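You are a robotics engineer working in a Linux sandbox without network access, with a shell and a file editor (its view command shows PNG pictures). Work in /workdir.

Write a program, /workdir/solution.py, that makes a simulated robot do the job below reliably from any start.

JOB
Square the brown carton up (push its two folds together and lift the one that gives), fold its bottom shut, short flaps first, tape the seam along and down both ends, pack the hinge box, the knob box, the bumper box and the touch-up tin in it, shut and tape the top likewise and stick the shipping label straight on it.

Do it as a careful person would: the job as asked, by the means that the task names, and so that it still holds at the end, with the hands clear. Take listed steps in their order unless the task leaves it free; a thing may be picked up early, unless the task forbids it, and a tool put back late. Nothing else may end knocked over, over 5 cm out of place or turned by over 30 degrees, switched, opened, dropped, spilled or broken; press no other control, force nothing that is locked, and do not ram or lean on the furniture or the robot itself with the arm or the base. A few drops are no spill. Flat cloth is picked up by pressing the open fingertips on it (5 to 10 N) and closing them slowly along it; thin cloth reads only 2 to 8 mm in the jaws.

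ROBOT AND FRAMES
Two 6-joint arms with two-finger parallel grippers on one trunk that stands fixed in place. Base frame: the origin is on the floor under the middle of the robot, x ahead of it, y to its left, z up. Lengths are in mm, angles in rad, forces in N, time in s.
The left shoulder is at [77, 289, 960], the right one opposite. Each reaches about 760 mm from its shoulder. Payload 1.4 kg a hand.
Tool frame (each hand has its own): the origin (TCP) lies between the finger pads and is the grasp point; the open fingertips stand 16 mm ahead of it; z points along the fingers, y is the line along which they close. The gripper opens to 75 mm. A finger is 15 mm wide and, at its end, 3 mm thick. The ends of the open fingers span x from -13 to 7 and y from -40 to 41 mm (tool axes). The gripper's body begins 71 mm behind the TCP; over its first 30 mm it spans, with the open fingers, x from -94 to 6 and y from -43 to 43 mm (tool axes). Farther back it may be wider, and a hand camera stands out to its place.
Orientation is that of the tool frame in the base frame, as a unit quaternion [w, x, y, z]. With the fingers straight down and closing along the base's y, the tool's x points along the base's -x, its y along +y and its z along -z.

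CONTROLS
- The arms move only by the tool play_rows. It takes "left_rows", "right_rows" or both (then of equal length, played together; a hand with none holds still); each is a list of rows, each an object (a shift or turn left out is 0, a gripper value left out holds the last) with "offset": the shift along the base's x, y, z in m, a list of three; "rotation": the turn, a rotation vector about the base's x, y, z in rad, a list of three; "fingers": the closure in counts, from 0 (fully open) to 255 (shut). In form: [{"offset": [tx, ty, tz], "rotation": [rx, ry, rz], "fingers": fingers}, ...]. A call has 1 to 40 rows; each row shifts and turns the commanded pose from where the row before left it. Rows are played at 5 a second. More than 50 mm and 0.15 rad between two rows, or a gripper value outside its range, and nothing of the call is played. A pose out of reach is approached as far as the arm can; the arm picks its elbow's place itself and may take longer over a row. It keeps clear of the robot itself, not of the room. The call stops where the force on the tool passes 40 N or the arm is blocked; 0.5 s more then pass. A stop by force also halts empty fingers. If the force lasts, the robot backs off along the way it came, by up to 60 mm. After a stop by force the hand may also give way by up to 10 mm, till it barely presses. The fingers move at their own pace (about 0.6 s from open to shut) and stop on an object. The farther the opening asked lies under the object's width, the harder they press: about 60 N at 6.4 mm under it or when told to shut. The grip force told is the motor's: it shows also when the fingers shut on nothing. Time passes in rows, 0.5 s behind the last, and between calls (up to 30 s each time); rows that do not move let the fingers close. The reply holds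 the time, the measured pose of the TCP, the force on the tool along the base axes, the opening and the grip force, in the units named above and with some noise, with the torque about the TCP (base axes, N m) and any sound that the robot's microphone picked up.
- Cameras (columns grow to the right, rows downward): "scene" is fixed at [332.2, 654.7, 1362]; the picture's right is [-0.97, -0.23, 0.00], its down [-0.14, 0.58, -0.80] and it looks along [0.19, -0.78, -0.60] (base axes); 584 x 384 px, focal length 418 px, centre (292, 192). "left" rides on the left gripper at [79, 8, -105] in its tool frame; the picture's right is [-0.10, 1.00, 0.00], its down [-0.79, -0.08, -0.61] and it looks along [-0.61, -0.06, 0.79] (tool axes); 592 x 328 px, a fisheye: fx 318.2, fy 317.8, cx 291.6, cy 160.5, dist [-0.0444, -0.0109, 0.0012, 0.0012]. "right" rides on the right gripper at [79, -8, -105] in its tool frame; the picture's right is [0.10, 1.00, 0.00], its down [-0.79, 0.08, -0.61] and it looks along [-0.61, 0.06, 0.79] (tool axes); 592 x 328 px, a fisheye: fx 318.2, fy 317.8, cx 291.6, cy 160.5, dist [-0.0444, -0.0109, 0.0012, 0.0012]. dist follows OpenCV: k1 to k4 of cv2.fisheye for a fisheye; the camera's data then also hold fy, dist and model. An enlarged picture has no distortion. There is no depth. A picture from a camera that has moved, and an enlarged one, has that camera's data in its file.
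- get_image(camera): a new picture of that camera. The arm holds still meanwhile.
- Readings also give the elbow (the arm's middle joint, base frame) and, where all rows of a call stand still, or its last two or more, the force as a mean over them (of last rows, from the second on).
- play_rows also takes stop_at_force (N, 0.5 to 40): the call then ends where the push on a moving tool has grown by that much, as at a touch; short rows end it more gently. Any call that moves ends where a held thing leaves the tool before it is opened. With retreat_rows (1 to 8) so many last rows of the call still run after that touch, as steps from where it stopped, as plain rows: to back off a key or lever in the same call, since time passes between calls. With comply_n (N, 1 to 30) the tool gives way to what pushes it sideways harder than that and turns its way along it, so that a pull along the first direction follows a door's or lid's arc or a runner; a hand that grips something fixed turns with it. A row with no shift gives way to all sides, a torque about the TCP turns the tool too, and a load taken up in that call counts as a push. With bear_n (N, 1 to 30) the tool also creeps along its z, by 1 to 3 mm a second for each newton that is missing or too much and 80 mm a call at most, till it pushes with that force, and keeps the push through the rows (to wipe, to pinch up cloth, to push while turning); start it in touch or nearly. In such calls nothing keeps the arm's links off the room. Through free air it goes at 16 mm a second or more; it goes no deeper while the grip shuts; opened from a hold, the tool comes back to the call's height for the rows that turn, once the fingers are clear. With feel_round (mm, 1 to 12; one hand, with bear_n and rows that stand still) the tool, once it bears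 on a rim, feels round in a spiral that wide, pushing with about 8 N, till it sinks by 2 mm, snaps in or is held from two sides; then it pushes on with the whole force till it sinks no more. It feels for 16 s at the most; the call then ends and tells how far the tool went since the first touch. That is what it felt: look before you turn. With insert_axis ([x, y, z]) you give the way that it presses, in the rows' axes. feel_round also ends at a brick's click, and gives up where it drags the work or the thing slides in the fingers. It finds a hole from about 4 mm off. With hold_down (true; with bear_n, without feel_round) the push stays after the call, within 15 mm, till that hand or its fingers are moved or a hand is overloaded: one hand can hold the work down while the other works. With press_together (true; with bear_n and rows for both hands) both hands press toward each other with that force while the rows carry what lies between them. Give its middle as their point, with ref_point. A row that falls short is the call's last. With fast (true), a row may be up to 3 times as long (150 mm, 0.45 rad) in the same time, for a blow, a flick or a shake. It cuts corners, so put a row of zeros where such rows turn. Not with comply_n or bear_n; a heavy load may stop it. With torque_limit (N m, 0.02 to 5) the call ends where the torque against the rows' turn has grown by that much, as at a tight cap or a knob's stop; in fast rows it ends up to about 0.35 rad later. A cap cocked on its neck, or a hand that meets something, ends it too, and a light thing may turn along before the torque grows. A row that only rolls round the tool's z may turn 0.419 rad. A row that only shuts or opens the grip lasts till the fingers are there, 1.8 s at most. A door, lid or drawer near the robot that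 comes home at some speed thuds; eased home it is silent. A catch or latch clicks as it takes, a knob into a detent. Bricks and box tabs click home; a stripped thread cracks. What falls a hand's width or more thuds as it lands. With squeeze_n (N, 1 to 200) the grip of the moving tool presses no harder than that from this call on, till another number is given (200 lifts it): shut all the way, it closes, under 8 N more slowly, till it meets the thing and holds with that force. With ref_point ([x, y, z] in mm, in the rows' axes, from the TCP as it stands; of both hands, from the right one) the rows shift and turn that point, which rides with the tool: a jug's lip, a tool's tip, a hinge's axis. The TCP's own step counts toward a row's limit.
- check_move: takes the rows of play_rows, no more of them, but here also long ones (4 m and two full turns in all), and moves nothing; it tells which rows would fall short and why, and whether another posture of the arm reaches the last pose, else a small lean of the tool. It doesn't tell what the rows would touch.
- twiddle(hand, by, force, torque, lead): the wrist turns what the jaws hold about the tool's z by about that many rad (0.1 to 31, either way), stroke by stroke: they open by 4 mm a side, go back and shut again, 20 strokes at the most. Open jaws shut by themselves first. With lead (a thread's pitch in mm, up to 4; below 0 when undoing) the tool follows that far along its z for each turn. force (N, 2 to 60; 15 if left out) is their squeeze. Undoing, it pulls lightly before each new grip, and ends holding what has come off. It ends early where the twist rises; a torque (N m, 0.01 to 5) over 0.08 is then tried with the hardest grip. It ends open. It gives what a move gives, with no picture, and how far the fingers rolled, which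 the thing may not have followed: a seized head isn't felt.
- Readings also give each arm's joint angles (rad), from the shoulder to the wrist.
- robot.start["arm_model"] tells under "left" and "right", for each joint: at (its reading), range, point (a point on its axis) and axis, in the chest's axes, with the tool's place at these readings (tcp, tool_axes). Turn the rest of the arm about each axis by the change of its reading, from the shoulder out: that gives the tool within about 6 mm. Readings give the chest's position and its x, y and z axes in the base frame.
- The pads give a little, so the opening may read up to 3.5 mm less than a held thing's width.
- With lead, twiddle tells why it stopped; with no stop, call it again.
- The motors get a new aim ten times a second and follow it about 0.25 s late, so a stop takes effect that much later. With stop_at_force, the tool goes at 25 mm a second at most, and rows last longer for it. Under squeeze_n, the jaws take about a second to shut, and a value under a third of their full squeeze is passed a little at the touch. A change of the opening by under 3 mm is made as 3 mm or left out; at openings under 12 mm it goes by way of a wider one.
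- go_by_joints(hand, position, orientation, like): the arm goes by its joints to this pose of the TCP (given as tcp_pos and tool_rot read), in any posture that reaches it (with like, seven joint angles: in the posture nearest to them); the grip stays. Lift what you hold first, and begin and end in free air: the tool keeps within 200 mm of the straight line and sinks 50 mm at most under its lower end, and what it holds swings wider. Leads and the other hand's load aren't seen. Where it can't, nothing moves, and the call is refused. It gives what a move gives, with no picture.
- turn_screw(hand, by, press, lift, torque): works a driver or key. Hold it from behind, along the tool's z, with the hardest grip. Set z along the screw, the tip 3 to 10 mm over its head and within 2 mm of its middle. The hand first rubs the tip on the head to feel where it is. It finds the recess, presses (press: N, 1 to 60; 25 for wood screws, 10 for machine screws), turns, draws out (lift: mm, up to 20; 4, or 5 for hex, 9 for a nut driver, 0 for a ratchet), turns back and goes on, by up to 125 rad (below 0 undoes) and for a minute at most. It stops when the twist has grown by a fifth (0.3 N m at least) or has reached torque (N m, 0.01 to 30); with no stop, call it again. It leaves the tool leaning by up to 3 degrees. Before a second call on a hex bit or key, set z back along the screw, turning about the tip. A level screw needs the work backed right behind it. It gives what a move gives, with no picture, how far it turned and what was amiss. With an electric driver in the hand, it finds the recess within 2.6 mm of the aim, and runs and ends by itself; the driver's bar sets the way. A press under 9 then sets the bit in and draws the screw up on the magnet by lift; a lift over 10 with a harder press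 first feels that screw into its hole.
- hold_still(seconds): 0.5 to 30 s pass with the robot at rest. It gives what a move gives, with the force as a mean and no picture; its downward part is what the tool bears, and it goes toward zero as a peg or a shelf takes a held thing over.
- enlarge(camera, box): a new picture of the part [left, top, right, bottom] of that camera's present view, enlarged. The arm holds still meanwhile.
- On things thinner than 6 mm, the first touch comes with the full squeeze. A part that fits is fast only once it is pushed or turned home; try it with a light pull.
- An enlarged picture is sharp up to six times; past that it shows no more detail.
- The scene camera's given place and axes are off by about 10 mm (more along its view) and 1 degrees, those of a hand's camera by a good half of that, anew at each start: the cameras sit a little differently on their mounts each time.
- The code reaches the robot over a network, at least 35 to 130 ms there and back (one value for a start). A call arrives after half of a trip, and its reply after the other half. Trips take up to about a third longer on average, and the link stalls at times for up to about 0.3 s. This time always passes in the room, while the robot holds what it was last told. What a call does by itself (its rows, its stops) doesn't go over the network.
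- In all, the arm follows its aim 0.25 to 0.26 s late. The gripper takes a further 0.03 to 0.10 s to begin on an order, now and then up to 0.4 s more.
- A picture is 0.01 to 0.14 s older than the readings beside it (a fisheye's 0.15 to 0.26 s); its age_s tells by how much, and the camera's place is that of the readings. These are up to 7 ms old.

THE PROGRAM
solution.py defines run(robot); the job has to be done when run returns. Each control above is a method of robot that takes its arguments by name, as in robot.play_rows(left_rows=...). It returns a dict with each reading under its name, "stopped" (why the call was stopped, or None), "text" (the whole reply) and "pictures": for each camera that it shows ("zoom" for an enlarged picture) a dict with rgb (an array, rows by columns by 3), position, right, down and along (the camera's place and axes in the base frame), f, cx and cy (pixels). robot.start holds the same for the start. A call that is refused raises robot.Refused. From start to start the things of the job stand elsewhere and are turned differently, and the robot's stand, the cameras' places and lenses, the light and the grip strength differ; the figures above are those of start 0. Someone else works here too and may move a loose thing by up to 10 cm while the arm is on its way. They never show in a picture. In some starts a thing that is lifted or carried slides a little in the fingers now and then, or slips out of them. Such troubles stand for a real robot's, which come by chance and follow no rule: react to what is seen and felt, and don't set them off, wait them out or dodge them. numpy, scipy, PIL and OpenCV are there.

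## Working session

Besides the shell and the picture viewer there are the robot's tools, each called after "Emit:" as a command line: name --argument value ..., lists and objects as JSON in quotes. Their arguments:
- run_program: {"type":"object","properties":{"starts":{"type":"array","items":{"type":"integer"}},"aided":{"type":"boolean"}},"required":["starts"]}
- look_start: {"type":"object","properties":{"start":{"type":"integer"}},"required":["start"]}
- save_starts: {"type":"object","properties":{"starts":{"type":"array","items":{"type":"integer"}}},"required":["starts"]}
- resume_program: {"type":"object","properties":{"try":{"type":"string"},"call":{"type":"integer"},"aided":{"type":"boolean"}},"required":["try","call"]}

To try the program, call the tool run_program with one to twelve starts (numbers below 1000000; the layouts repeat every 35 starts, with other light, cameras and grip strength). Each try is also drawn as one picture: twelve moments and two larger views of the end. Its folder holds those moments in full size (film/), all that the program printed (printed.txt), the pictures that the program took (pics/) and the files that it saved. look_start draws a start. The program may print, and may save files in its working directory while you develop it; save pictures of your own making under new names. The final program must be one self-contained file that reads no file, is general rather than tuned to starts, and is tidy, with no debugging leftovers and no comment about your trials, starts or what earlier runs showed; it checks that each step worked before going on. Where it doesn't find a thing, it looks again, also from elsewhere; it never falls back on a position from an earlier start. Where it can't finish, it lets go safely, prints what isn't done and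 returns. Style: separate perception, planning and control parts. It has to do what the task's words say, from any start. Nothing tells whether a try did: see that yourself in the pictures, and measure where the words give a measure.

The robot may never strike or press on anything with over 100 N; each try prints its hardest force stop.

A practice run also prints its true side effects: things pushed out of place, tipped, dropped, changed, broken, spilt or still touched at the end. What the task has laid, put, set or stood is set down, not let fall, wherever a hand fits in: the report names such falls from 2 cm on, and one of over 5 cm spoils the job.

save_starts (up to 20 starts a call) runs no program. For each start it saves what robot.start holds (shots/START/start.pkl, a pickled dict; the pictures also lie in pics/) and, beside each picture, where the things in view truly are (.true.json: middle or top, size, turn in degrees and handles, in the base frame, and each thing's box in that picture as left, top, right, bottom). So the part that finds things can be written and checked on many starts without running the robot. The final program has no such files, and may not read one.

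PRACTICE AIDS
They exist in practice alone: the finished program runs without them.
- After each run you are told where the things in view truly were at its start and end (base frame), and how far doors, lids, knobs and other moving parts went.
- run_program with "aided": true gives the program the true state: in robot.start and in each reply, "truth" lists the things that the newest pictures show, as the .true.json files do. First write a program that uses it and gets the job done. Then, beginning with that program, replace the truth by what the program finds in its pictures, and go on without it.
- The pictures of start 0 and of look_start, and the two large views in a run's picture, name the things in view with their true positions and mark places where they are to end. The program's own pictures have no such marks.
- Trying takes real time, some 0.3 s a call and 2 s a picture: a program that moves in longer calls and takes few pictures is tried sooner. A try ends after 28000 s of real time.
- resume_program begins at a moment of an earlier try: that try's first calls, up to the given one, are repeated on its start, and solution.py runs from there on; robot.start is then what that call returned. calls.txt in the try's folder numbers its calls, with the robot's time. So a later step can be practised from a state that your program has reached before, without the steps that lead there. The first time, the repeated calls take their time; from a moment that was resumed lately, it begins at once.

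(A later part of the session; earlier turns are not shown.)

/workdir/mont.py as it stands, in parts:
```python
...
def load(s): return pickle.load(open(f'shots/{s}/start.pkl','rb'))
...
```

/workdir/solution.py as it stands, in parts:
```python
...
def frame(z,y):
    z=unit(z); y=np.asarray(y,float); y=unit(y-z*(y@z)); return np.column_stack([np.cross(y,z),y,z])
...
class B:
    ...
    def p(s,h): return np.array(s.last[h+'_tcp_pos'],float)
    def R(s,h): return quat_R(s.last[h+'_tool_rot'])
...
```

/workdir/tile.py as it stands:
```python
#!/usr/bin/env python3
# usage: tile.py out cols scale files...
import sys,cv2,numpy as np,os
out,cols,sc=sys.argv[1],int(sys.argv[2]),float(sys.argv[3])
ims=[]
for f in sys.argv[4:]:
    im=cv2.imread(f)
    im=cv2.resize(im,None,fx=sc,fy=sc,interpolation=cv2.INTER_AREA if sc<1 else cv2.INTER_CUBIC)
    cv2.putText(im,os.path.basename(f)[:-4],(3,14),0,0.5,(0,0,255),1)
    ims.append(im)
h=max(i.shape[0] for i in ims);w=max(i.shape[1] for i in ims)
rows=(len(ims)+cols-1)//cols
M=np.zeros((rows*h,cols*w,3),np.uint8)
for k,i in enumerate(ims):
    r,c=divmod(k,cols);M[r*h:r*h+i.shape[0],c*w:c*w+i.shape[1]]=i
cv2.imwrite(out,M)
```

View /workdir/v/a.png

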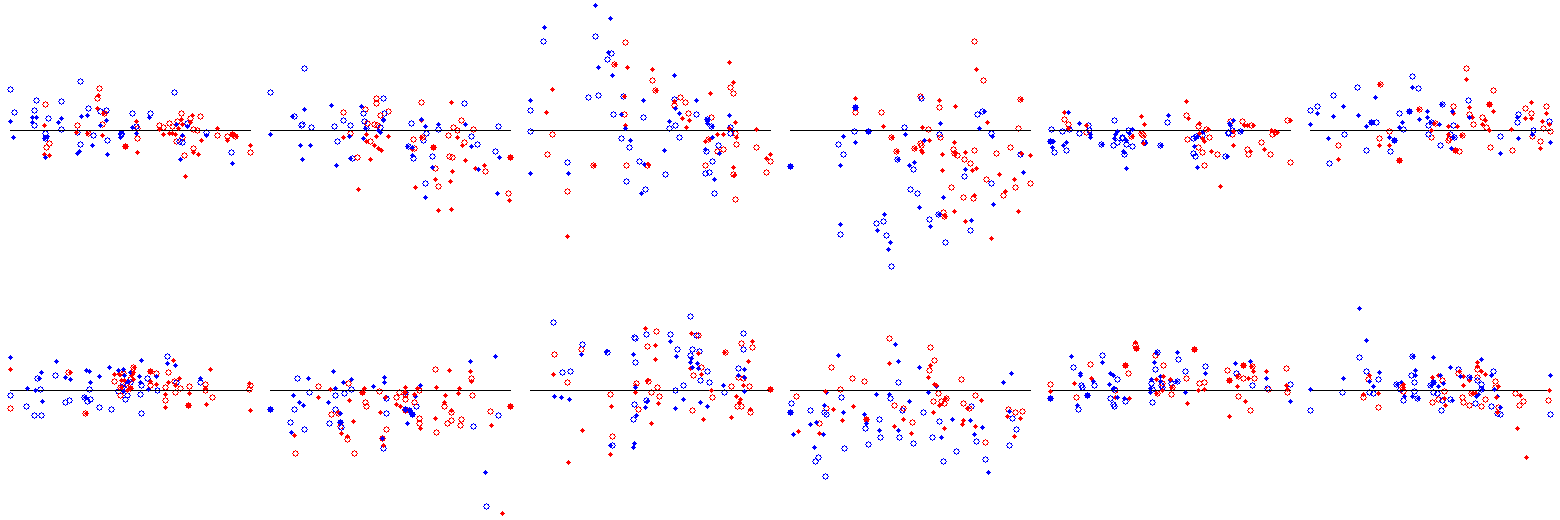

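```bash
cd /workdir
cat > src/00_base.py <<'E'
"""Erect, tape, pack, close and label a carton with two soft arms."""
import itertools

import cv2
import numpy as np
from scipy import ndimage
from scipy.optimize import least_squares
from scipy.spatial.transform import Rotation

# ----------------------------------------------------------------------------
# Geometry
# ----------------------------------------------------------------------------

EX, EY, EZ = np.eye(3)


class Failure(Exception):
    """A step did not work and could not be put right."""


def vec(*values):
    return np.array(values, float)


def unit(v):
    v = np.asarray(v, float)
    return v / np.linalg.norm(v)


def turn(rotvec):
    return Rotation.from_rotvec(rotvec).as_matrix()


def turn_vector(matrix):
    return Rotation.from_matrix(matrix).as_rotvec()


def rx(degrees):
    return turn(EX * np.radians(degrees))


def ry(degrees):
    return turn(EY * np.radians(degrees))


def rz(degrees):
    return turn(EZ * np.radians(degrees))


def sind(degrees):
    return np.sin(np.radians(degrees))


def cosd(degrees):
    return np.cos(np.radians(degrees))


def wrap(degrees, period=360.0):
    return (degrees + period / 2) % period - period / 2


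class Pose:
    """A rigid frame: origin p (mm) and axes R (columns)."""

    def __init__(self, p=(0, 0, 0), R=None):
        self.p = np.array(p, float)
        self.R = np.eye(3) if R is None else np.array(R, float)

    def __matmul__(self, other):
        return Pose(self.p + self.R @ other.p, self.R @ other.R)

    def __call__(self, points):
        return np.asarray(points, float) @ self.R.T + self.p

    def inverse(self):
        return Pose(-self.R.T @ self.p, self.R.T)

    def shifted(self, offset):
        return Pose(self.p + offset, self.R)

    def blend(self, other, t):
        return Pose(self.p + t * (other.p - self.p), turn(t * turn_vector(other.R @ self.R.T)) @ self.R)

    def gap(self, other):
        """Distance (mm) and angle (rad) to another frame."""
        return np.linalg.norm(other.p - self.p), np.linalg.norm(turn_vector(other.R @ self.R.T))

    @property
    def yaw(self):
        return np.degrees(np.arctan2(self.R[1, 0], self.R[0, 0]))


def axes(z, y):
    """Tool axes with the fingers along z, closing as nearly as may be along y."""
    z = unit(z)
    y = unit(np.asarray(y, float) - z * np.dot(y, z))
    return np.column_stack([np.cross(y, z), y, z])


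E
cat > src/10_arm.py <<'E'
# ----------------------------------------------------------------------------
# Model of the arms
# ----------------------------------------------------------------------------

SIDE = {"left": 1, "right": -1}
DOWN = axes(-EZ, EY)
TIP = 16.0
UPPER_ARM, FOREARM, FOREARM_BEND, WRIST, HAND, HAND_OFFSET = 264.0, 252.2, 0.2402, 74.0, 166.3, 44.1
JOINT_RANGE = np.array([[-2.58, 3.02], [-1.536, 2.059], [0.035, 3.054],
                        [-1.536, 1.536], [0.035, 3.107], [-2.059, 2.059]])
JOINT_STIFFNESS = vec(80, 80, 80, 11, 11, 11)
JOINT_LAG = vec(8.3, 10, 10, 20, 17, 13) / 1000
JOINT_LAG_PER_NM = vec(0, 2, 2, 0, 0, 0) / 1000


def at_tip(point, R):
    """The tool pose that has the fingertips' middle at a point."""
    return Pose(np.asarray(point, float) - TIP * R[:, 2], R)


def arm_chain(hand, q):
    """Tool pose, and a point and the axis of each joint, at the joint angles q."""
    side = SIDE[hand]
    out = vec(np.cos(q[0]), -side * np.sin(q[0]), 0)
    across = vec(-out[1], out[0], 0)

    def along(angle):
        return np.sin(angle) * out + np.cos(angle) * EZ

    pitch, swing, roll = q[1] + q[2] + q[3], side * (q[4] - np.pi / 2), -side * q[5]
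    z = np.cos(swing) * along(pitch) + np.sin(swing) * across
    x0 = along(pitch + np.pi / 2)
    y0 = np.cos(swing) * across - np.sin(swing) * along(pitch)
    x, y = np.cos(roll) * x0 + np.sin(roll) * y0, np.cos(roll) * y0 - np.sin(roll) * x0
    foot = vec(60, 300 * side, 960)
    shoulder = foot + 20 * out
    elbow = shoulder + UPPER_ARM * along(q[1])
    wrist = elbow + FOREARM * along(q[1] + q[2] - FOREARM_BEND)
    knuckle = wrist + WRIST * along(pitch)
    tool = Pose(knuckle + HAND * z + HAND_OFFSET * x, np.column_stack([x, y, z]))
    return (tool, np.array([foot, shoulder, elbow, wrist, knuckle, knuckle]),
            np.array([-side * EZ, across, across, across, -side * x0, -side * z]))


def arm_joints(hand, tool):
    """Joint angles for a tool pose, and their margin (rad) to the limits; below 0 it is out of reach."""
    side, z = SIDE[hand], tool.R[:, 2]
    knuckle = tool.p - HAND * z - HAND_OFFSET * tool.R[:, 0] - vec(60, 300 * side, 960)
    heading = np.arctan2(knuckle[1], knuckle[0])
    out = vec(np.cos(heading), np.sin(heading), 0)
    across = vec(-out[1], out[0], 0)
    pitch = np.arctan2(z @ out, z[2]) % (2 * np.pi)
    swing = np.arcsin(np.clip(z @ across, -1, 1))
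    reach, height = knuckle @ out - WRIST * np.sin(pitch) - 20, knuckle[2] - WRIST * np.cos(pitch)
    span = np.hypot(reach, height)
    bend = np.arccos(np.clip((span ** 2 - UPPER_ARM ** 2 - FOREARM ** 2) / (2 * UPPER_ARM * FOREARM), -1, 1))
    lean = np.arctan2(reach, height) - np.arctan2(FOREARM * np.sin(bend), UPPER_ARM + FOREARM * np.cos(bend))
    x0 = np.cos(pitch) * out - np.sin(pitch) * EZ
    roll = np.arctan2(-x0 @ tool.R[:, 1], x0 @ tool.R[:, 0])
    q = vec(-side * heading, lean, bend + FOREARM_BEND, pitch - lean - bend - FOREARM_BEND,
            np.pi / 2 + side * swing, -side * roll)
    margin = min((q - JOINT_RANGE[:, 0]).min(), (JOINT_RANGE[:, 1] - q).min(), (UPPER_ARM + FOREARM - span) / 150)
    return q, margin


def joint_torques(hand, q, point, force):
    """Torques (N m) with which the joints exert a force at a point given in the tool frame."""
    tool, points, joint_axes = arm_chain(hand, q)
    return np.cross(joint_axes, tool(point) - points) @ force / 1000


def weight_torques(hand, q):
    """Torques (N m) that the arm's own weight puts on the joints."""
    tool, points, joint_axes = arm_chain(hand, q)
    masses = ((1, 1.47, (points[1] + points[2]) / 2), (2, 0.98, (points[2] + points[3]) / 2),
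              (3, 0.47, 0.2 * points[3] + 0.8 * points[4] + 55 * SIDE[hand] * joint_axes[4]),
              (4, 0.4, points[4]), (5, 0.7, tool((-34, 0, -86))))
    torques = np.zeros(6)
    for link, mass, centre in masses:
        torques[:link + 1] -= 9.81e-3 * mass * np.cross(joint_axes, centre - points)[:link + 1, 2]
    return torques


E
cat > src/50_control.py <<'E'
# ----------------------------------------------------------------------------
# Control
# ----------------------------------------------------------------------------

class Aim:
    """Where a tool is to be, with what force it is to push there, and how its fingers are to stand."""

    def __init__(self, pose, force=(0, 0, 0), fingers=None):
        self.pose, self.force, self.fingers = pose, np.array(force, float), fingers

    def blend(self, other, t):
        return Aim(self.pose.blend(other.pose, t), self.force + t * (other.force - self.force), other.fingers)


class Arm:
    """One arm's readings and command, which leads the aim by the joints' friction and give."""

    def __init__(self, hand, reply):
        self.hand = hand
        self.read(reply)
        self.command = self.reading
        self.aim = Aim(self.pose)
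        self.sense = np.zeros(6)
        self.trim = np.zeros(6)
        self.contact = vec(0, 0, TIP)
        self.load = (vec(0, 0, 0), 0.0)

    def read(self, reply):
        w, x, y, z = reply[self.hand + "_tool_rot"]
        self.q = np.delete(np.array(reply[self.hand + "_joint angles"], float), 2)
        self.reading = Pose(reply[self.hand + "_tcp_pos"], Rotation.from_quat([x, y, z, w]).as_matrix())
        self.width = reply[self.hand + "_width"]
        self.force = np.array(reply[self.hand + "_ft_force"], float)

    @property
    def pose(self):
        return self.reading

    @property
    def tip(self):
        return self.pose((0, 0, TIP))

    def joints_for(self, pose):
        return arm_joints(self.hand, pose)

    def command_for(self, aim):
        """Advance to the next aim and give the pose to command for it."""
        before, _ = self.joints_for(self.aim.pose)
        q, margin = self.joints_for(aim.pose)
        if margin < -0.05:
            raise Failure(f"the {self.hand} hand cannot reach {aim.pose.p.round()}")
        self.sense = np.clip(self.sense + (q - before) / 0.003, -1, 1)
        self.aim = aim
        effort = (joint_torques(self.hand, q, self.contact, aim.force)
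                  + joint_torques(self.hand, q, self.load[0], self.load[1] * EZ))
        lag = JOINT_LAG + JOINT_LAG_PER_NM * np.abs(effort - weight_torques(self.hand, q))
        q = q + self.sense * lag + effort / JOINT_STIFFNESS + self.trim
        q = np.clip(q, JOINT_RANGE[:, 0] + 0.03, JOINT_RANGE[:, 1] - 0.03)
        q[2] = max(q[2], FOREARM_BEND + 0.2)
        return arm_chain(self.hand, q)[0]


class Hands:
    """Moves both arms along aims."""

    def __init__(self, robot):
        self.robot = robot
        self.arms = {hand: Arm(hand, robot.start) for hand in SIDE}
        self.left, self.right = self.arms["left"], self.arms["right"]

    def __getitem__(self, hand):
        return self.arms[hand]

    def move(self, speed=180.0, rest=0, options=None, **paths):
        """Take each named hand through its aims (or poses) at a speed in mm/s; paths run in step."""
        paths = {hand: [a if isinstance(a, Aim) else Aim(a) for a in (path if isinstance(path, list) else [path])]
                 for hand, path in paths.items()}
        rows = {hand: [] for hand in paths}
        last = {hand: self[hand].aim for hand in paths}
        for index in range(max(map(len, paths.values()))):
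            goals = {hand: path[min(index, len(path) - 1)] for hand, path in paths.items()}
            count = 1
            for hand, goal in goals.items():
                distance, angle = last[hand].pose.gap(goal.pose)
                push = np.linalg.norm(goal.force - last[hand].force)
                count = max(count, 5 * max(distance, 250 * angle, 3 * push) / speed, angle / 0.135)
            count = int(np.ceil(count - 1e-6))
            for hand, goal in goals.items():
                rows[hand] += [last[hand].blend(goal, (k + 1) / count) for k in range(count)]
            last = goals
        return self.play({hand: aims + [aims[-1]] * rest for hand, aims in rows.items()}, options or {})

    def play(self, aims, options):
        """Play one aim a row; False if the robot stopped on the way."""
        rows = {hand: [] for hand in aims}
        for together in zip(*aims.values()):
            commands = {hand: self[hand].command_for(aim) for hand, aim in zip(aims, together)}
            gaps = np.array([self[hand].command.gap(command) for hand, command in commands.items()])
            parts = int(max(1, np.ceil((gaps / (49.0, 0.149)).max())))
            for (hand, command), aim in zip(commands.items(), together):
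                arm = self[hand]
                row = {"offset": ((command.p - arm.command.p) / parts / 1000).tolist(),
                       "rotation": (turn_vector(command.R @ arm.command.R.T) / parts).tolist()}
                if aim.fingers is not None:
                    row["fingers"] = int(np.clip(round(255 * (1 - aim.fingers / 75)), 0, 255))
                rows[hand] += [row] * parts
                arm.command = command
        for first in range(0, len(next(iter(rows.values()))), 40):
            reply = self.robot.play_rows(**{hand + "_rows": r[first:first + 40] for hand, r in rows.items()}, **options)
            for arm in self.arms.values():
                arm.read(reply)
            if reply["stopped"]:
                for arm in self.arms.values():
                    arm.command, arm.aim, arm.sense = arm.reading, Aim(arm.pose), np.zeros(6)
                return False
        return True

    def grip(self, squeeze=200.0, **widths):
        """Set the opening (mm) of the named hands."""
        aims = {hand: [Aim(self[hand].aim.pose, self[hand].aim.force, width)] * 3 for hand, width in widths.items()}
        return self.play(aims, {"squeeze_n": squeeze})


E
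cat > exp/dev.py <<'E'
# ---- development harness
import pickle, time, json, os, traceback
np.set_printoptions(linewidth=200,suppress=True,precision=1)
class Proxy:
    def __init__(s,robot,n0=0): s._r=robot; s.n=n0; s.start=robot.start; s.Refused=robot.Refused; s.last=robot.start; s.T={}; s._t(robot.start)
    def _t(s,r):
        s.now={t['name'].replace('brown carton ',''):t for t in r.get('truth',[])}; s.T.update(s.now)
    def __getattr__(s,k):
        f=getattr(s._r,k)
        def g(**kw):
            r=f(**kw); s.n+=1; s._t(r)
            if 'time_s' in r: s.last=r
            if r['stopped']: log('  STOP',s.n,r['stopped'])
            for l in r['text'].split('\n'):
                if k=='play_rows' and not l.startswith(('time_s','left_','right_','chest','left joints','right joints','stops so')): log('  TEXT',s.n,l)
            return r
        return g
_lf=[]
def log(*a):
    if not _lf: _lf.append(open('log.txt','w'))
    print(*a,file=_lf[0],flush=True)
def abbr(n): return ''.join(w[0] for w in n.split()).upper()
def tline(T):
    c=T.get('brown carton')
    return ' '.join(f"{abbr(n)}={t['now']:.0f}" for n,t in sorted(T.items(),key=lambda x:x[0].split()[::-1]) if 'now' in t)+(f" C={c['centre']} yaw {c['yaw']} tilt {c['tilt']}" if c else '')
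_play=Hands.play
def play(self,aims,options):
    ok=_play(self,aims,options); r=self.robot
    for h in aims:
        a=self[h]; log(f"#{r.n} t{r.last['time_s']} {h[0]} aim",a.aim.pose(a.contact),'err',a.pose(a.contact)-a.aim.pose(a.contact),np.degrees(turn_vector(a.pose.R@a.aim.pose.R.T)),'F',a.force,'w',a.width)
    pickle.dump(self.arms,open(f'st/{r.n}.pkl','wb'))
    return ok
Hands.play=play
def snap(robot,cam='scene',tag=''):
    r=robot.get_image(camera=cam); log(f'  T#{robot.n}',tag,tline(robot.now)); 
    cv2.imwrite(f'st/{robot.n:03d}_{cam}_{tag}.png',r['pictures'][cam]['rgb'][...,::-1]); return robot.now
def zoomat(robot,P,rad=200,tag=''):
    pic=pickle.load(open('/workdir/exp/scene.pkl','rb')) if 'scene' not in robot.start['pictures'] else robot.start['pictures']['scene']
    d=np.array(P,float)-pic['position']; z=d@pic['along']; u,v=pic['cx']+pic['f']*(d@pic['right'])/z,pic['cy']+pic['f']*(d@pic['down'])/z; s=rad*pic['f']/z
    r=robot.enlarge(camera='scene',box=[int(max(0,u-s*1.52)),int(max(0,v-s)),int(min(584,u+s*1.52)),int(min(384,v+s))]); log(f'  T#{robot.n}',tag,tline(robot.now))
    cv2.imwrite(f'st/{robot.n:03d}_z_{tag}.png',r['pictures']['zoom']['rgb'][...,::-1]); return robot.now
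class _U(pickle.Unpickler):
    def find_class(s,m,n): return globals()[n] if n in globals() and not m.startswith(('numpy','scipy')) else super().find_class(m,n)
def setup(robot):
    import sys,types
    if __name__ not in sys.modules or not hasattr(sys.modules[__name__],'Arm'):
        m=sys.modules.setdefault(__name__,types.ModuleType(__name__)); m.__dict__.update({k:v for k,v in globals().items() if isinstance(v,type)})
    os.makedirs('st',exist_ok=True)
    robot=Proxy(robot,RESUME[1] if RESUME else 0); H=Hands(robot)
    if RESUME:
        n=RESUME[1]
        while not os.path.exists(f'/workdir/runs/{RESUME[0]}/st/{n}.pkl'): n-=1
        for h,a in _U(open(f'/workdir/runs/{RESUME[0]}/st/{n}.pkl','rb')).load().items(): H[h].__dict__.update(a.__dict__)
        robot.start['pictures']['scene']=pickle.load(open(f'/workdir/runs/{RESUME[0]}/st/scene.pkl','rb'))
    pickle.dump(robot.start['pictures']['scene'],open('st/scene.pkl','wb'))
    return robot,H
E
cat > mk <<'E'
#!/bin/bash
# mk expfile [try call]: build a development solution.py
cd /workdir
{ cat src/[0-5]*.py; if [ -n "$2" ]; then echo "RESUME=('$2',$3)"; else echo "RESUME=None"; fi; cat exp/dev.py exp/$1.py; } > solution.py
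python3 -m py_compile solution.py
E
chmod +x mk
cat > exp/e5.py <<'E'
def run(robot):
    robot,H=setup(robot)
    RL=rx(-10)@DOWN; RR=rx(25)@DOWN
    H.move(left=Aim(at_tip([425,295,820],RL),fingers=0),right=Aim(at_tip([425,-232,840],RR),fingers=0))
    H.move(left=Aim(at_tip([422,295,740],RL),(0,0,-2)),right=Aim(at_tip([422,-232,740],RR),(0,0,-2)),speed=60)
    H.move(left=Aim(at_tip([422,202,740],RL),(0,0,-1)),speed=50)
    RL=rx(-45)@DOWN
    H.move(left=Aim(at_tip([422,202,740],RL),(0,0,-5)))
    L=lambda f: Aim(at_tip([422,202,740],RL),(0,-f*0.6,-5-f*0.2))
    H.move(left=L(8),right=[at_tip([422,-217,741],RR),Aim(at_tip([422,-217,741],RR),(0,8,0))],speed=50)
    H.move(right=Aim(at_tip([422,-215,775],RR),(0,8,0)),speed=50)
    zoomat(robot,[422,0,800],200)
    for f in (14,18,21,24,27,5):
        H.move(left=L(f),right=Aim(at_tip([422,-215,775],RR),(0,f,0)),speed=50); log(tline(robot.now))
    zoomat(robot,[422,0,800],200)
    def arc(a,f=2): return Aim(at_tip([422,-43-175*cosd(a)+3*sind(a),741+168*sind(a)-12],rx(25+a/4)@DOWN),(0,f,0))
    H.move(right=[arc(a,4) for a in (20,30,40,50)]+[arc(60,1)],speed=50); log(tline(robot.now))
    H.move(left=Aim(at_tip([422,202,741],rx(-56)@DOWN),(0,0,-3)))
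    for a in (50,40,30,40,50,60,70,80,90,80,70,60,50,40,60,80,90,100,110,120,130,120,110,100,90,80,70,60,50):
        H.move(right=arc(a,0),speed=40); log('   ',a,tline(robot.now))
        if a in(130,90): zoomat(robot,[422,50,820],200)
E
./mk e5
```

```text
(no output)
```

Emit:
run_program --starts '[8]' --aided true

```text
start 8: the program ran to its end; ended at 66 s after 49 calls; force stops 0; side effects: parcel is still touched; parcel left is still touched; picture: runs/012_start8/film.png
truly, at the start (base frame, mm): brown carton middle [425.0, 155.0, 742.0], turned -90.0 degrees; hinge box middle [325.0, -199.0, 762.0], turned -158.0 degrees; brown carton inside top [380.0, 155.0, 828.0], turned -90.0 degrees; knob box middle [343.0, -383.0, 765.0], turned -12.0 degrees; bumper box middle [368.0, -297.0, 754.0], turned 104.0 degrees; touch-up tin middle [454.0, -314.0, 758.0], turned -143.0 degrees; shipping label middle [615.0, -260.0, 815.0], turned -90.0 degrees; brown carton front bottom flap middle [331.0, 155.0, 742.0], turned to 0.0 degrees (shut 90.0, open 0.0); brown carton left bottom flap middle [335.0, 190.0, 749.0], turned to 0.0 degrees (shut 90.0, open 0.0); brown carton back bottom flap middle [331.0, -15.0, 752.0], turned to 0.0 degrees (shut 90.0, open 0.0); brown carton left wall middle [425.0, 190.0, 749.0], turned to 2.0 degrees (shut 90.0, open 0.0); brown carton back wall middle [425.0, -15.0, 752.0], turned to 178.0 degrees (shut 90.0, open 0.0); brown carton front top flap middle [519.0, 155.0, 742.0], turned to 0.0 degrees (shut 90.0, open 0.0); brown carton left top flap middle [515.0, 190.0, 749.0], turned to 0.0 degrees (shut 90.0, open 0.0); brown carton back top flap middle [519.0, -15.0, 752.0], turned to 0.0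 degrees (shut 90.0, open 0.0); red tape gun middle [444.0, 402.0, 769.0], turned 5.0 degrees
truly, at the end (base frame, mm): brown carton middle [432.0, 85.0, 742.0], turned -90.0 degrees; hinge box middle [321.0, -226.0, 762.0], turned -180.0 degrees; brown carton inside top [387.0, 85.0, 828.0], turned -90.0 degrees; knob box middle [343.0, -383.0, 765.0], turned -12.0 degrees; bumper box middle [368.0, -297.0, 754.0], turned 104.0 degrees; touch-up tin middle [454.0, -314.0, 758.0], turned -143.0 degrees; shipping label middle [615.0, -260.0, 815.0], turned -90.0 degrees; brown carton left wall middle [432.0, 123.0, 764.0], turned to 12.5 degrees (shut 90.0, open 0.0); brown carton right wall middle [432.0, -118.0, 760.0], turned to 12.5 degrees (shut 90.0, open 0.0); brown carton back wall middle [432.0, -81.0, 782.0], turned to 167.5 degrees (shut 90.0, open 0.0); brown carton left bottom flap middle [342.0, 123.0, 764.0], turned to 0.0 degrees (shut 90.0, open 0.0); brown carton left top flap middle [522.0, 123.0, 764.0], turned to 0.0 degrees (shut 90.0, open 0.0); brown carton right bottom flap middle [342.0, -118.0, 760.0], turned to -0.0 degrees (shut 90.0, open 0.0); brown carton back bottom flap middle [338.0, -81.0, 782.0], turned to 0.0 degrees (shut 90.0, open 0.0); brown carton front bottom flap middle [338.0, 85.0, 742.0], turned to 0.1 degrees (shut 90.0, open 0.0); brown carton right top flap middle [522.0, -118.0, 760.0], turned to -0.0 degrees (shut 90.0, open 0.0)
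truly, parts that move: brown carton front bottom flap turns from 90 (shut) to 0 (open) degrees: 0 at the start, 0 to 0.1 on the way, 0.1 at the end; brown carton left bottom flap turns from 90 (shut) to 0 (open) degrees: 0 at the start, 0 to 0 on the way, 0 at the end; brown carton back bottom flap turns from 90 (shut) to 0 (open) degrees: 0 at the start, 0 to 0 on the way, 0 at the end; brown carton left wall turns from 90 (shut) to 0 (open) degrees: 2 at the start, 2 to 53 on the way, 12.5 at the end; brown carton back wall turns from 90 (shut) to 0 (open) degrees: 178 at the start, 127 to 178 on the way, 167.5 at the end; brown carton front top flap turns from 90 (shut) to 0 (open) degrees: 0 at the start, 0 to 0.1 on the way, 0.1 at the end; brown carton left top flap turns from 90 (shut) to 0 (open) degrees: 0 at the start, 0 to 0 on the way, 0 at the end; brown carton back top flap turns from 90 (shut) to 0 (open) degrees: 0 at the start, 0 to 0 on the way, 0 at the end
```

```bash
cd /workdir; d=$(ls -d runs/*/ | tail -1); cut -c1-130 $d/log.txt | sed 's/ [BFLR][BT]F=-\?0//g'; ./tile.py v/a.png 3 0.8 $d/st/*.png
```

```text
#1 t2.3 l aim [425. 295. 820.] err [-0.8  3.5 -3.4] [0.2 0.1 0.8] F [-6.8 -2.   0.7] w 0.0
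#1 t2.3 r aim [ 425. -232.  840.] err [-2.7 -2.7 -3.5] [-0.4  1.  -0.2] F [-7.3  1.2 -0.4] w 0.0
#2 t4.8 l aim [422. 295. 740.] err [-6.7  2.1 -2.9] [-0.3  1.1  0.4] F [1.7 0.2 7. ] w 0.0
#2 t4.8 r aim [ 422. -232.  740.] err [-5.3 -1.2 -3. ] [0.3 1.2 0. ] F [1.3 0.4 5.7] w 0.0
#3 t7.4 l aim [422. 202. 740.] err [ 1.8 16.  -2.2] [ 2.2 -0.5  0. ] F [-7.1  4.7  5.4] w 0.0
#4 t8.9 l aim [422. 202. 740.] err [-1.3 21.4 -3.9] [4.2 1.5 1.3] F [-5.7  4.9  9. ] w 0.0
#5 t10.5 l aim [422. 202. 740.] err [-2.   5.  -2.9] [ 0.5  0.8 -0.1] F [-1.   4.6  8.2] w 0.0
#5 t10.5 r aim [ 422. -217.  741.] err [-4.2 16.   3.5] [3.  0.4 0.4] F [ 6.4 -5.9 -1.7] w 0.0
#6 t11.9 r aim [ 422. -215.  775.] err [-3.8 15.8  3.5] [3.2 0.6 0.1] F [-0.9 -4.6 -3.3] w 0.0
  T#7  BW=178 LW=2 C=[432.0, 88.0, 751.0] yaw -90.0 tilt 5
#8 t13.0 l aim [422. 202. 740.] err [-2.   4.  -2.8] [ 0.3  0.9 -0.2] F [-1.1  6.2  8. ] w 0.0
#8 t13.0 r aim [ 422. -215.  775.] err [-4.  18.1  5.9] [3.7 0.8 0.2] F [ -0.8 -10.3  -3.5] w 0.0
BBF=0 BW=173 LW=7 C=[432.0, 87.0, 748.0] yaw -90.0 tilt 3
#9 t14.0 l aim [422. 202. 740.] err [-2.1  3.1 -3. ] [ 0.2  0.8 -0.2] F [ 2.7 10.   9.7] w 0.0
#9 t14.0 r aim [ 422. -215.  775.] err [-4.3 22.4 10.9] [4.7 0.8 0.1] F [ -0.8 -13.3  -1.8] w 0.0
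BBF=0 BW=164 LW=16 C=[432.0, 87.0, 742.0] yaw -90.0 tilt 0
#10 t14.8 l aim [422. 202. 740.] err [-2.6  2.6 -3.1] [ 0.2  0.9 -0.2] F [-2.8 11.6  9.5] w 0.0
#10 t14.8 r aim [ 422. -215.  775.] err [-4.2 24.  13.5] [5.1 1.1 0.1] F [ -1.1 -16.6  -1. ] w 0.0
BBF=0 BW=163 LW=17 C=[432.0, 87.0, 742.0] yaw -90.0 tilt 0
#11 t15.5 l aim [422. 202. 740.] err [-2.4  2.  -2.8] [ 0.1  0.8 -0.4] F [ 0.8 13.3 10.5] w 0.0
#11 t15.5 r aim [ 422. -215.  775.] err [-4.1 25.8 17.1] [5.6 1.1 0.1] F [ -1.7 -19.6   0.1] w 0.0
BBF=0 BW=162 LW=18 C=[432.0, 87.0, 742.0] yaw -90.0 tilt 0
#12 t16.3 l aim [422. 202. 740.] err [-2.3  1.6 -2.8] [ 0.1  0.8 -0.4] F [ 2.9 16.5  9.9] w 0.0
#12 t16.3 r aim [ 422. -215.  775.] err [-4.1 27.6 20.6] [6.1 1.1 0.1] F [  0.2 -22.9   2. ] w 0.0
BBF=0 BW=161 LW=19 C=[432.0, 87.0, 742.0] yaw -90.0 tilt 0
#13 t18.3 l aim [422. 202. 740.] err [-1.9  5.6 -3.1] [ 0.3  0.7 -0.2] F [-2.3  4.2  7.5] w 0.0
#13 t18.3 r aim [ 422. -215.  775.] err [-3.2 20.4 18.4] [ 4.2  1.  -0.2] F [-2.1 -2.4 -0.4] w 0.0
BBF=0 BW=166 LW=14 C=[432.0, 88.0, 746.0] yaw -90.0 tilt 2
  T#14  BW=166 LW=14 C=[432.0, 88.0, 746.0] yaw -90.0 tilt 2
#15 t22.0 r aim [ 422.  -127.9  874.5] err [ 1.3 -6.1 -1.2] [-1.4 -0.2 -0.3] F [-0.4 -3.7 -2.2] w 0.0
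BBF=0 BW=127 LW=53 C=[433.0, 87.0, 742.0] yaw -89.0 tilt 0
#16 t23.0 l aim [422. 202. 741.] err [-4.3  7.7 -4.6] [1.7 1.4 0.4] F [-6.1 -0.2  5.2] w 0.0
#17 t24.6 r aim [ 422.  -153.2  857.7] err [-4.4 -5.5 -6.7] [-1.1  1.2 -0.4] F [ 0.  -0.3  2.1] w 0.0
    50 BW=138 LW=42 C=[431.0, 88.0, 742.0] yaw -90.0 tilt 0
#18 t25.9 r aim [ 422.  -175.1  837. ] err [-3.2 -2.1 -6.4] [-0.6  0.8 -0.1] F [ 0.6 -0.6  2.3] w 0.0
    40 BW=149 LW=31 C=[432.0, 88.0, 743.0] yaw -90.0 tilt 1
#19 t27.3 r aim [ 422.  -193.1  813. ] err [-3.1  0.4 -3.6] [ 0.   0.8 -0.1] F [1.2 0.7 2.7] w 0.0
    30 BW=167 LW=13 C=[432.0, 87.0, 742.0] yaw -90.0 tilt 0
#20 t28.7 r aim [ 422.  -175.1  837. ] err [-0.9 -1.  -2.2] [-0.1  0.4 -0.1] F [-1.2 -0.8 -3.1] w 0.0
    40 BW=167 LW=13 C=[432.0, 87.0, 742.0] yaw -90.0 tilt 0
#21 t30.1 r aim [ 422.  -153.2  857.7] err [-1.8 -0.3 -2.2] [-0.1  0.4  0. ] F [ 0.  -0.8 -4.3] w 0.0
    50 BW=167 LW=13 C=[432.0, 87.0, 742.0] yaw -90.0 tilt 0
#22 t31.5 r aim [ 422.  -127.9  874.5] err [-0.9 -0.  -1.9] [-0.1  0.5  0. ] F [-0.3 -1.3 -3.1] w 0.0
    60 BW=167 LW=13 C=[432.0, 87.0, 742.0] yaw -90.0 tilt 0
#23 t32.9 r aim [ 422.  -100.   886.9] err [-1.3 -0.2 -2. ] [-0.2 -0.   0.1] F [ 0.3 -1.  -2.6] w 0.0
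    70 BW=167 LW=13 C=[432.0, 87.0, 742.0] yaw -90.0 tilt 0
#24 t34.3 r aim [422.  -70.4 894.4] err [-1.5 -0.1 -1.4] [-0.1 -0.   0.1] F [ 1.  -0.7 -2.9] w 0.0
    80 BW=167 LW=13 C=[432.0, 87.0, 742.0] yaw -90.0 tilt 0
#25 t35.8 r aim [422. -40. 897.] err [-1.4  1.3 -3.5] [-0.4  0.2  0.1] F [-2.7 -0.4  1.4] w 0.0
    90 BW=167 LW=13 C=[432.0, 86.0, 742.0] yaw -90.0 tilt 0
  T#26  BW=167 LW=13 C=[432.0, 86.0, 742.0] yaw -90.0 tilt 0
#27 t37.2 r aim [422.  -70.4 894.4] err [-0.8  1.  -1.1] [ 0.   0.2 -0.3] F [-0.2  0.9 -4. ] w 0.0
    80 BW=167 LW=13 C=[432.0, 86.0, 742.0] yaw -90.0 tilt 0
#28 t38.6 r aim [ 422.  -100.   886.9] err [0.8 0.3 0.3] [ 0.2 -0.3 -0.1] F [ 5.3  0.9 -0.9] w 0.0
    70 BW=167 LW=13 C=[432.0, 86.0, 742.0] yaw -90.0 tilt 0
#29 t40.0 r aim [ 422.  -127.9  874.5] err [-3.5  0.1 -3.1] [ 0.2  0.9 -0.2] F [-0.6  0.9  2. ] w 0.0
    60 BW=167 LW=13 C=[432.0, 86.0, 742.0] yaw -90.0 tilt 0
#30 t41.4 r aim [ 422.  -153.2  857.7] err [-3.4  0.8 -2.4] [-0.1  0.7  0.1] F [-0.9  1.8  1.8] w 0.0
    50 BW=167 LW=13 C=[432.0, 86.0, 742.0] yaw -90.0 tilt 0
#31 t42.8 r aim [ 422.  -175.1  837. ] err [-4.2  1.  -2.7] [ 0.3  0.8 -0.1] F [0.6 2.  2.7] w 0.0
    40 BW=167 LW=13 C=[432.0, 86.0, 742.0] yaw -90.0 tilt 0
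#32 t45.0 r aim [ 422.  -127.9  874.5] err [-1.5 -0.1 -1.7] [-0.2  0.4  0. ] F [-0.3 -0.9 -2.9] w 0.0
    60 BW=167 LW=13 C=[432.0, 86.0, 742.0] yaw -90.0 tilt 0
#33 t47.1 r aim [422.  -70.4 894.4] err [-1.3 -0.  -0.8] [ 0.  -0.1  0.1] F [ 1.6 -1.5 -1.9] w 0.0
    80 BW=167 LW=13 C=[432.0, 86.0, 742.0] yaw -90.0 tilt 0
#34 t48.5 r aim [422. -40. 897.] err [-1.6  0.6 -3.3] [-0.3  0.2  0.2] F [-1.7 -1.7  1.6] w 0.0
    90 BW=167 LW=13 C=[432.0, 86.0, 742.0] yaw -90.0 tilt 0
  T#35  BW=167 LW=13 C=[432.0, 86.0, 742.0] yaw -90.0 tilt 0
#36 t50.0 r aim [422.   -9.7 894.4] err [-3.9 -1.5 -4.5] [-0.3  0.6  0.1] F [ 1.5 -1.1  3.4] w 0.0
    100 BW=167 LW=13 C=[432.0, 86.0, 742.0] yaw -90.0 tilt 0
#37 t51.4 r aim [422.   19.7 886.9] err [-4.8 -1.7 -5.7] [-0.5  0.9  0. ] F [-1.  -1.7  2.5] w 0.0
    110 BW=167 LW=13 C=[432.0, 86.0, 742.0] yaw -90.0 tilt 0
#38 t52.9 r aim [422.   47.1 874.5] err [-5.4 -0.8 -6.2] [-0.6  1.1  0.2] F [ 2.2 -0.6  3. ] w 0.0
    120 BW=167 LW=13 C=[432.0, 86.0, 742.0] yaw -90.0 tilt 0
#39 t54.2 r aim [422.   71.8 857.7] err [-4.1 -1.7 -4.4] [-0.7  0.6 -0.2] F [ 1.2 -1.4  2.4] w 0.0
    130 BW=167 LW=13 C=[432.0, 86.0, 742.0] yaw -90.0 tilt 0
  T#40  BW=167 LW=13 C=[432.0, 86.0, 742.0] yaw -90.0 tilt 0
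#41 t55.7 r aim [422.   47.1 874.5] err [-3.3 -0.4 -3.5] [-0.1  0.3 -0.1] F [ 1.8  1.1 -2.7] w 0.0
    120 BW=167 LW=13 C=[432.0, 86.0, 742.0] yaw -90.0 tilt 0
#42 t57.1 r aim [422.   19.7 886.9] err [-1.1  1.8 -0.3] [ 0.4 -0.1 -0.1] F [-1.4  0.2 -3. ] w 0.0
    110 BW=167 LW=13 C=[432.0, 86.0, 742.0] yaw -90.0 tilt 0
#43 t58.5 r aim [422.   -9.7 894.4] err [-1.   0.7 -2. ] [0.2 0.2 0.1] F [-1.4  1.3 -3.4] w 0.0
    100 BW=168 LW=12 C=[432.0, 85.0, 742.0] yaw -90.0 tilt 0
#44 t59.9 r aim [422. -40. 897.] err [-1.   0.8 -0.4] [0.1 0.2 0.2] F [-1.6  1.7 -3.2] w 0.0
    90 BW=168 LW=12 C=[432.0, 85.0, 742.0] yaw -90.0 tilt 0
  T#45  BW=168 LW=12 C=[432.0, 85.0, 742.0] yaw -90.0 tilt 0
#46 t61.4 r aim [422.  -70.4 894.4] err [-0.5  0.5  0.6] [ 0.  -0.3  0. ] F [-0.3  1.2 -3.5] w 0.0
    80 BW=168 LW=12 C=[432.0, 85.0, 742.0] yaw -90.0 tilt 0
#47 t62.7 r aim [ 422.  -100.   886.9] err [1.9 0.8 2.8] [ 0.3 -0.8 -0.1] F [ 5.   1.1 -0.2] w 0.0
    70 BW=168 LW=12 C=[432.0, 85.0, 742.0] yaw -90.0 tilt 0
#48 t64.2 r aim [ 422.  -127.9  874.5] err [-3.8  0.1 -3.2] [ 0.1  1.  -0. ] F [-0.9  0.8  2.8] w 0.0
    60 BW=168 LW=12 C=[432.0, 85.0, 742.0] yaw -90.0 tilt 0
#49 t65.6 r aim [ 422.  -153.2  857.7] err [-4.2  0.3 -2.2] [ 0.1  0.8 -0.1] F [-0.8  0.7  1.9] w 0.0
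    50 BW=168 LW=12 C=[432.0, 85.0, 742.0] yaw -90.0 tilt 0
```

View /workdir/v/a.png

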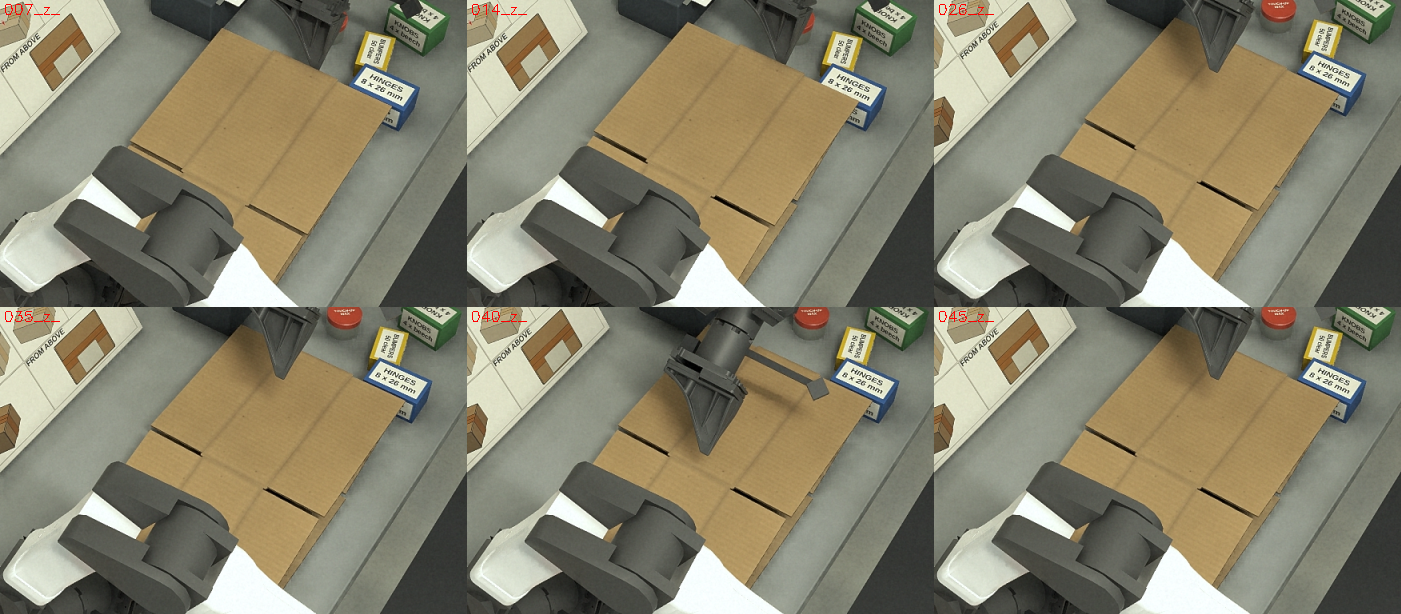

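```bash
cd /workdir; cat > last <<'E'
#!/bin/bash
# show log of newest run (filter $1) and montage its pictures ($2 cols, $3 scale)
cd /workdir; d=$(ls -d runs/*/ | tail -1); echo $d; grep -E "${1:-.}" $d/log.txt | cut -c1-${W:-150}; tail -5 $d/printed.txt; ls $d/st/*.png >/dev/null 2>&1 && ./tile.py v/a.png ${2:-3} ${3:-0.8} $d/st/*.png
E
chmod +x last; cat > exp/e5b.py <<'E'
def run(robot):
    robot,H=setup(robot)
    def ang():
        T=robot.now
        return T['left wall']['now'] if 'left wall' in T else 180-T['back wall']['now']
    snap(robot)
    def arc(a): 
        r=150; return at_tip([422,-43-r*cosd(a)+12*sind(a),741+r*sind(a)],rx(max(35,a/2))@DOWN)
    a=55
    for top in (75,90,105,120,135):
        while a<top: a+=5; H.move(right=arc(a),speed=60); log('   up',a,tline(robot.now))
        zoomat(robot,[422,50,820],200)
        for k in range(14):
            b=ang(); a-=7.5; H.move(right=arc(a),speed=60); log('   dn',a,tline(robot.now))
            if k>1 and abs(b-ang())<1.5 or ang()<33: break
E
./mk e5b 012_start8 16
```

```text
(no output)
```

Emit:
resume_program --try "012_start8" --call 16 --aided true

```text
start 8: the program ran to its end; ended at 145 s after 126 calls; force stops 1, the hardest at 40 N; side effects: parcel is still touched; parcel right is still touched; parcel back is still touched; picture: runs/013_start8/film.png
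truly, at the start (base frame, mm): brown carton middle [425.0, 155.0, 742.0], turned -90.0 degrees; hinge box middle [325.0, -199.0, 762.0], turned -158.0 degrees; brown carton inside top [380.0, 155.0, 828.0], turned -90.0 degrees; knob box middle [343.0, -383.0, 765.0], turned -12.0 degrees; bumper box middle [368.0, -297.0, 754.0], turned 104.0 degrees; touch-up tin middle [454.0, -314.0, 758.0], turned -143.0 degrees; shipping label middle [615.0, -260.0, 815.0], turned -90.0 degrees; brown carton front bottom flap middle [331.0, 155.0, 742.0], turned to 0.0 degrees (shut 90.0, open 0.0); brown carton left bottom flap middle [335.0, 190.0, 749.0], turned to 0.0 degrees (shut 90.0, open 0.0); brown carton back bottom flap middle [331.0, -15.0, 752.0], turned to 0.0 degrees (shut 90.0, open 0.0); brown carton left wall middle [425.0, 190.0, 749.0], turned to 2.0 degrees (shut 90.0, open 0.0); brown carton back wall middle [425.0, -15.0, 752.0], turned to 178.0 degrees (shut 90.0, open 0.0); brown carton front top flap middle [519.0, 155.0, 742.0], turned to 0.0 degrees (shut 90.0, open 0.0); brown carton left top flap middle [515.0, 190.0, 749.0], turned to 0.0 degrees (shut 90.0, open 0.0); brown carton back top flap middle [519.0, -15.0, 752.0], turned to 0.0 degrees (shut 90.0, open 0.0); red tape gun middle [444.0, 402.0, 769.0], turned 5.0 degrees
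truly, at the end (base frame, mm): brown carton middle [432.0, 90.0, 743.0], turned -90.0 degrees; hinge box middle [321.0, -226.0, 762.0], turned -180.0 degrees; brown carton inside top [387.0, 89.0, 829.0], turned -90.0 degrees; knob box middle [343.0, -383.0, 765.0], turned -12.0 degrees; bumper box middle [368.0, -297.0, 754.0], turned 104.0 degrees; touch-up tin middle [454.0, -314.0, 758.0], turned -143.0 degrees; shipping label middle [615.0, -260.0, 815.0], turned -90.0 degrees; brown carton left wall middle [431.0, 137.0, 789.0], turned to 30.2 degrees (shut 90.0, open 0.0); brown carton right wall middle [433.0, -105.0, 784.0], turned to 30.2 degrees (shut 90.0, open 0.0); brown carton left bottom flap middle [341.0, 136.0, 789.0], turned to 0.0 degrees (shut 90.0, open 0.0); brown carton right bottom flap middle [343.0, -106.0, 784.0], turned to -0.0 degrees (shut 90.0, open 0.0); brown carton back wall middle [433.0, -58.0, 831.0], turned to 149.8 degrees (shut 90.0, open 0.0); brown carton left top flap middle [521.0, 137.0, 789.0], turned to 0.0 degrees (shut 90.0, open 0.0); brown carton right top flap middle [523.0, -104.0, 784.0], turned to -0.0 degrees (shut 90.0, open 0.0); brown carton back bottom flap middle [339.0, -59.0, 831.0], turned to 0.0 degrees (shut 90.0, open 0.0); brown carton front bottom flap middle [338.0, 89.0, 743.0], turned to 0.4 degrees (shut 90.0, open 0.0)
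truly, parts that move: brown carton front bottom flap turns from 90 (shut) to 0 (open) degrees: 0 at the start, 0 to 0.5 on the way, 0.4 at the end; brown carton left bottom flap turns from 90 (shut) to 0 (open) degrees: 0 at the start, 0 to 0 on the way, 0 at the end; brown carton back bottom flap turns from 90 (shut) to 0 (open) degrees: 0 at the start, 0 to 0 on the way, 0 at the end; brown carton left wall turns from 90 (shut) to 0 (open) degrees: 2 at the start, 2 to 135 on the way, 30.2 at the end; brown carton back wall turns from 90 (shut) to 0 (open) degrees: 178 at the start, 45 to 178 on the way, 149.8 at the end; brown carton front top flap turns from 90 (shut) to 0 (open) degrees: 0 at the start, 0 to 0 on the way, 0 at the end; brown carton left top flap turns from 90 (shut) to 0 (open) degrees: 0 at the start, 0 to 0 on the way, 0 at the end; brown carton back top flap turns from 90 (shut) to 0 (open) degrees: 0 at the start, 0 to 0 on the way, 0 at the end
```

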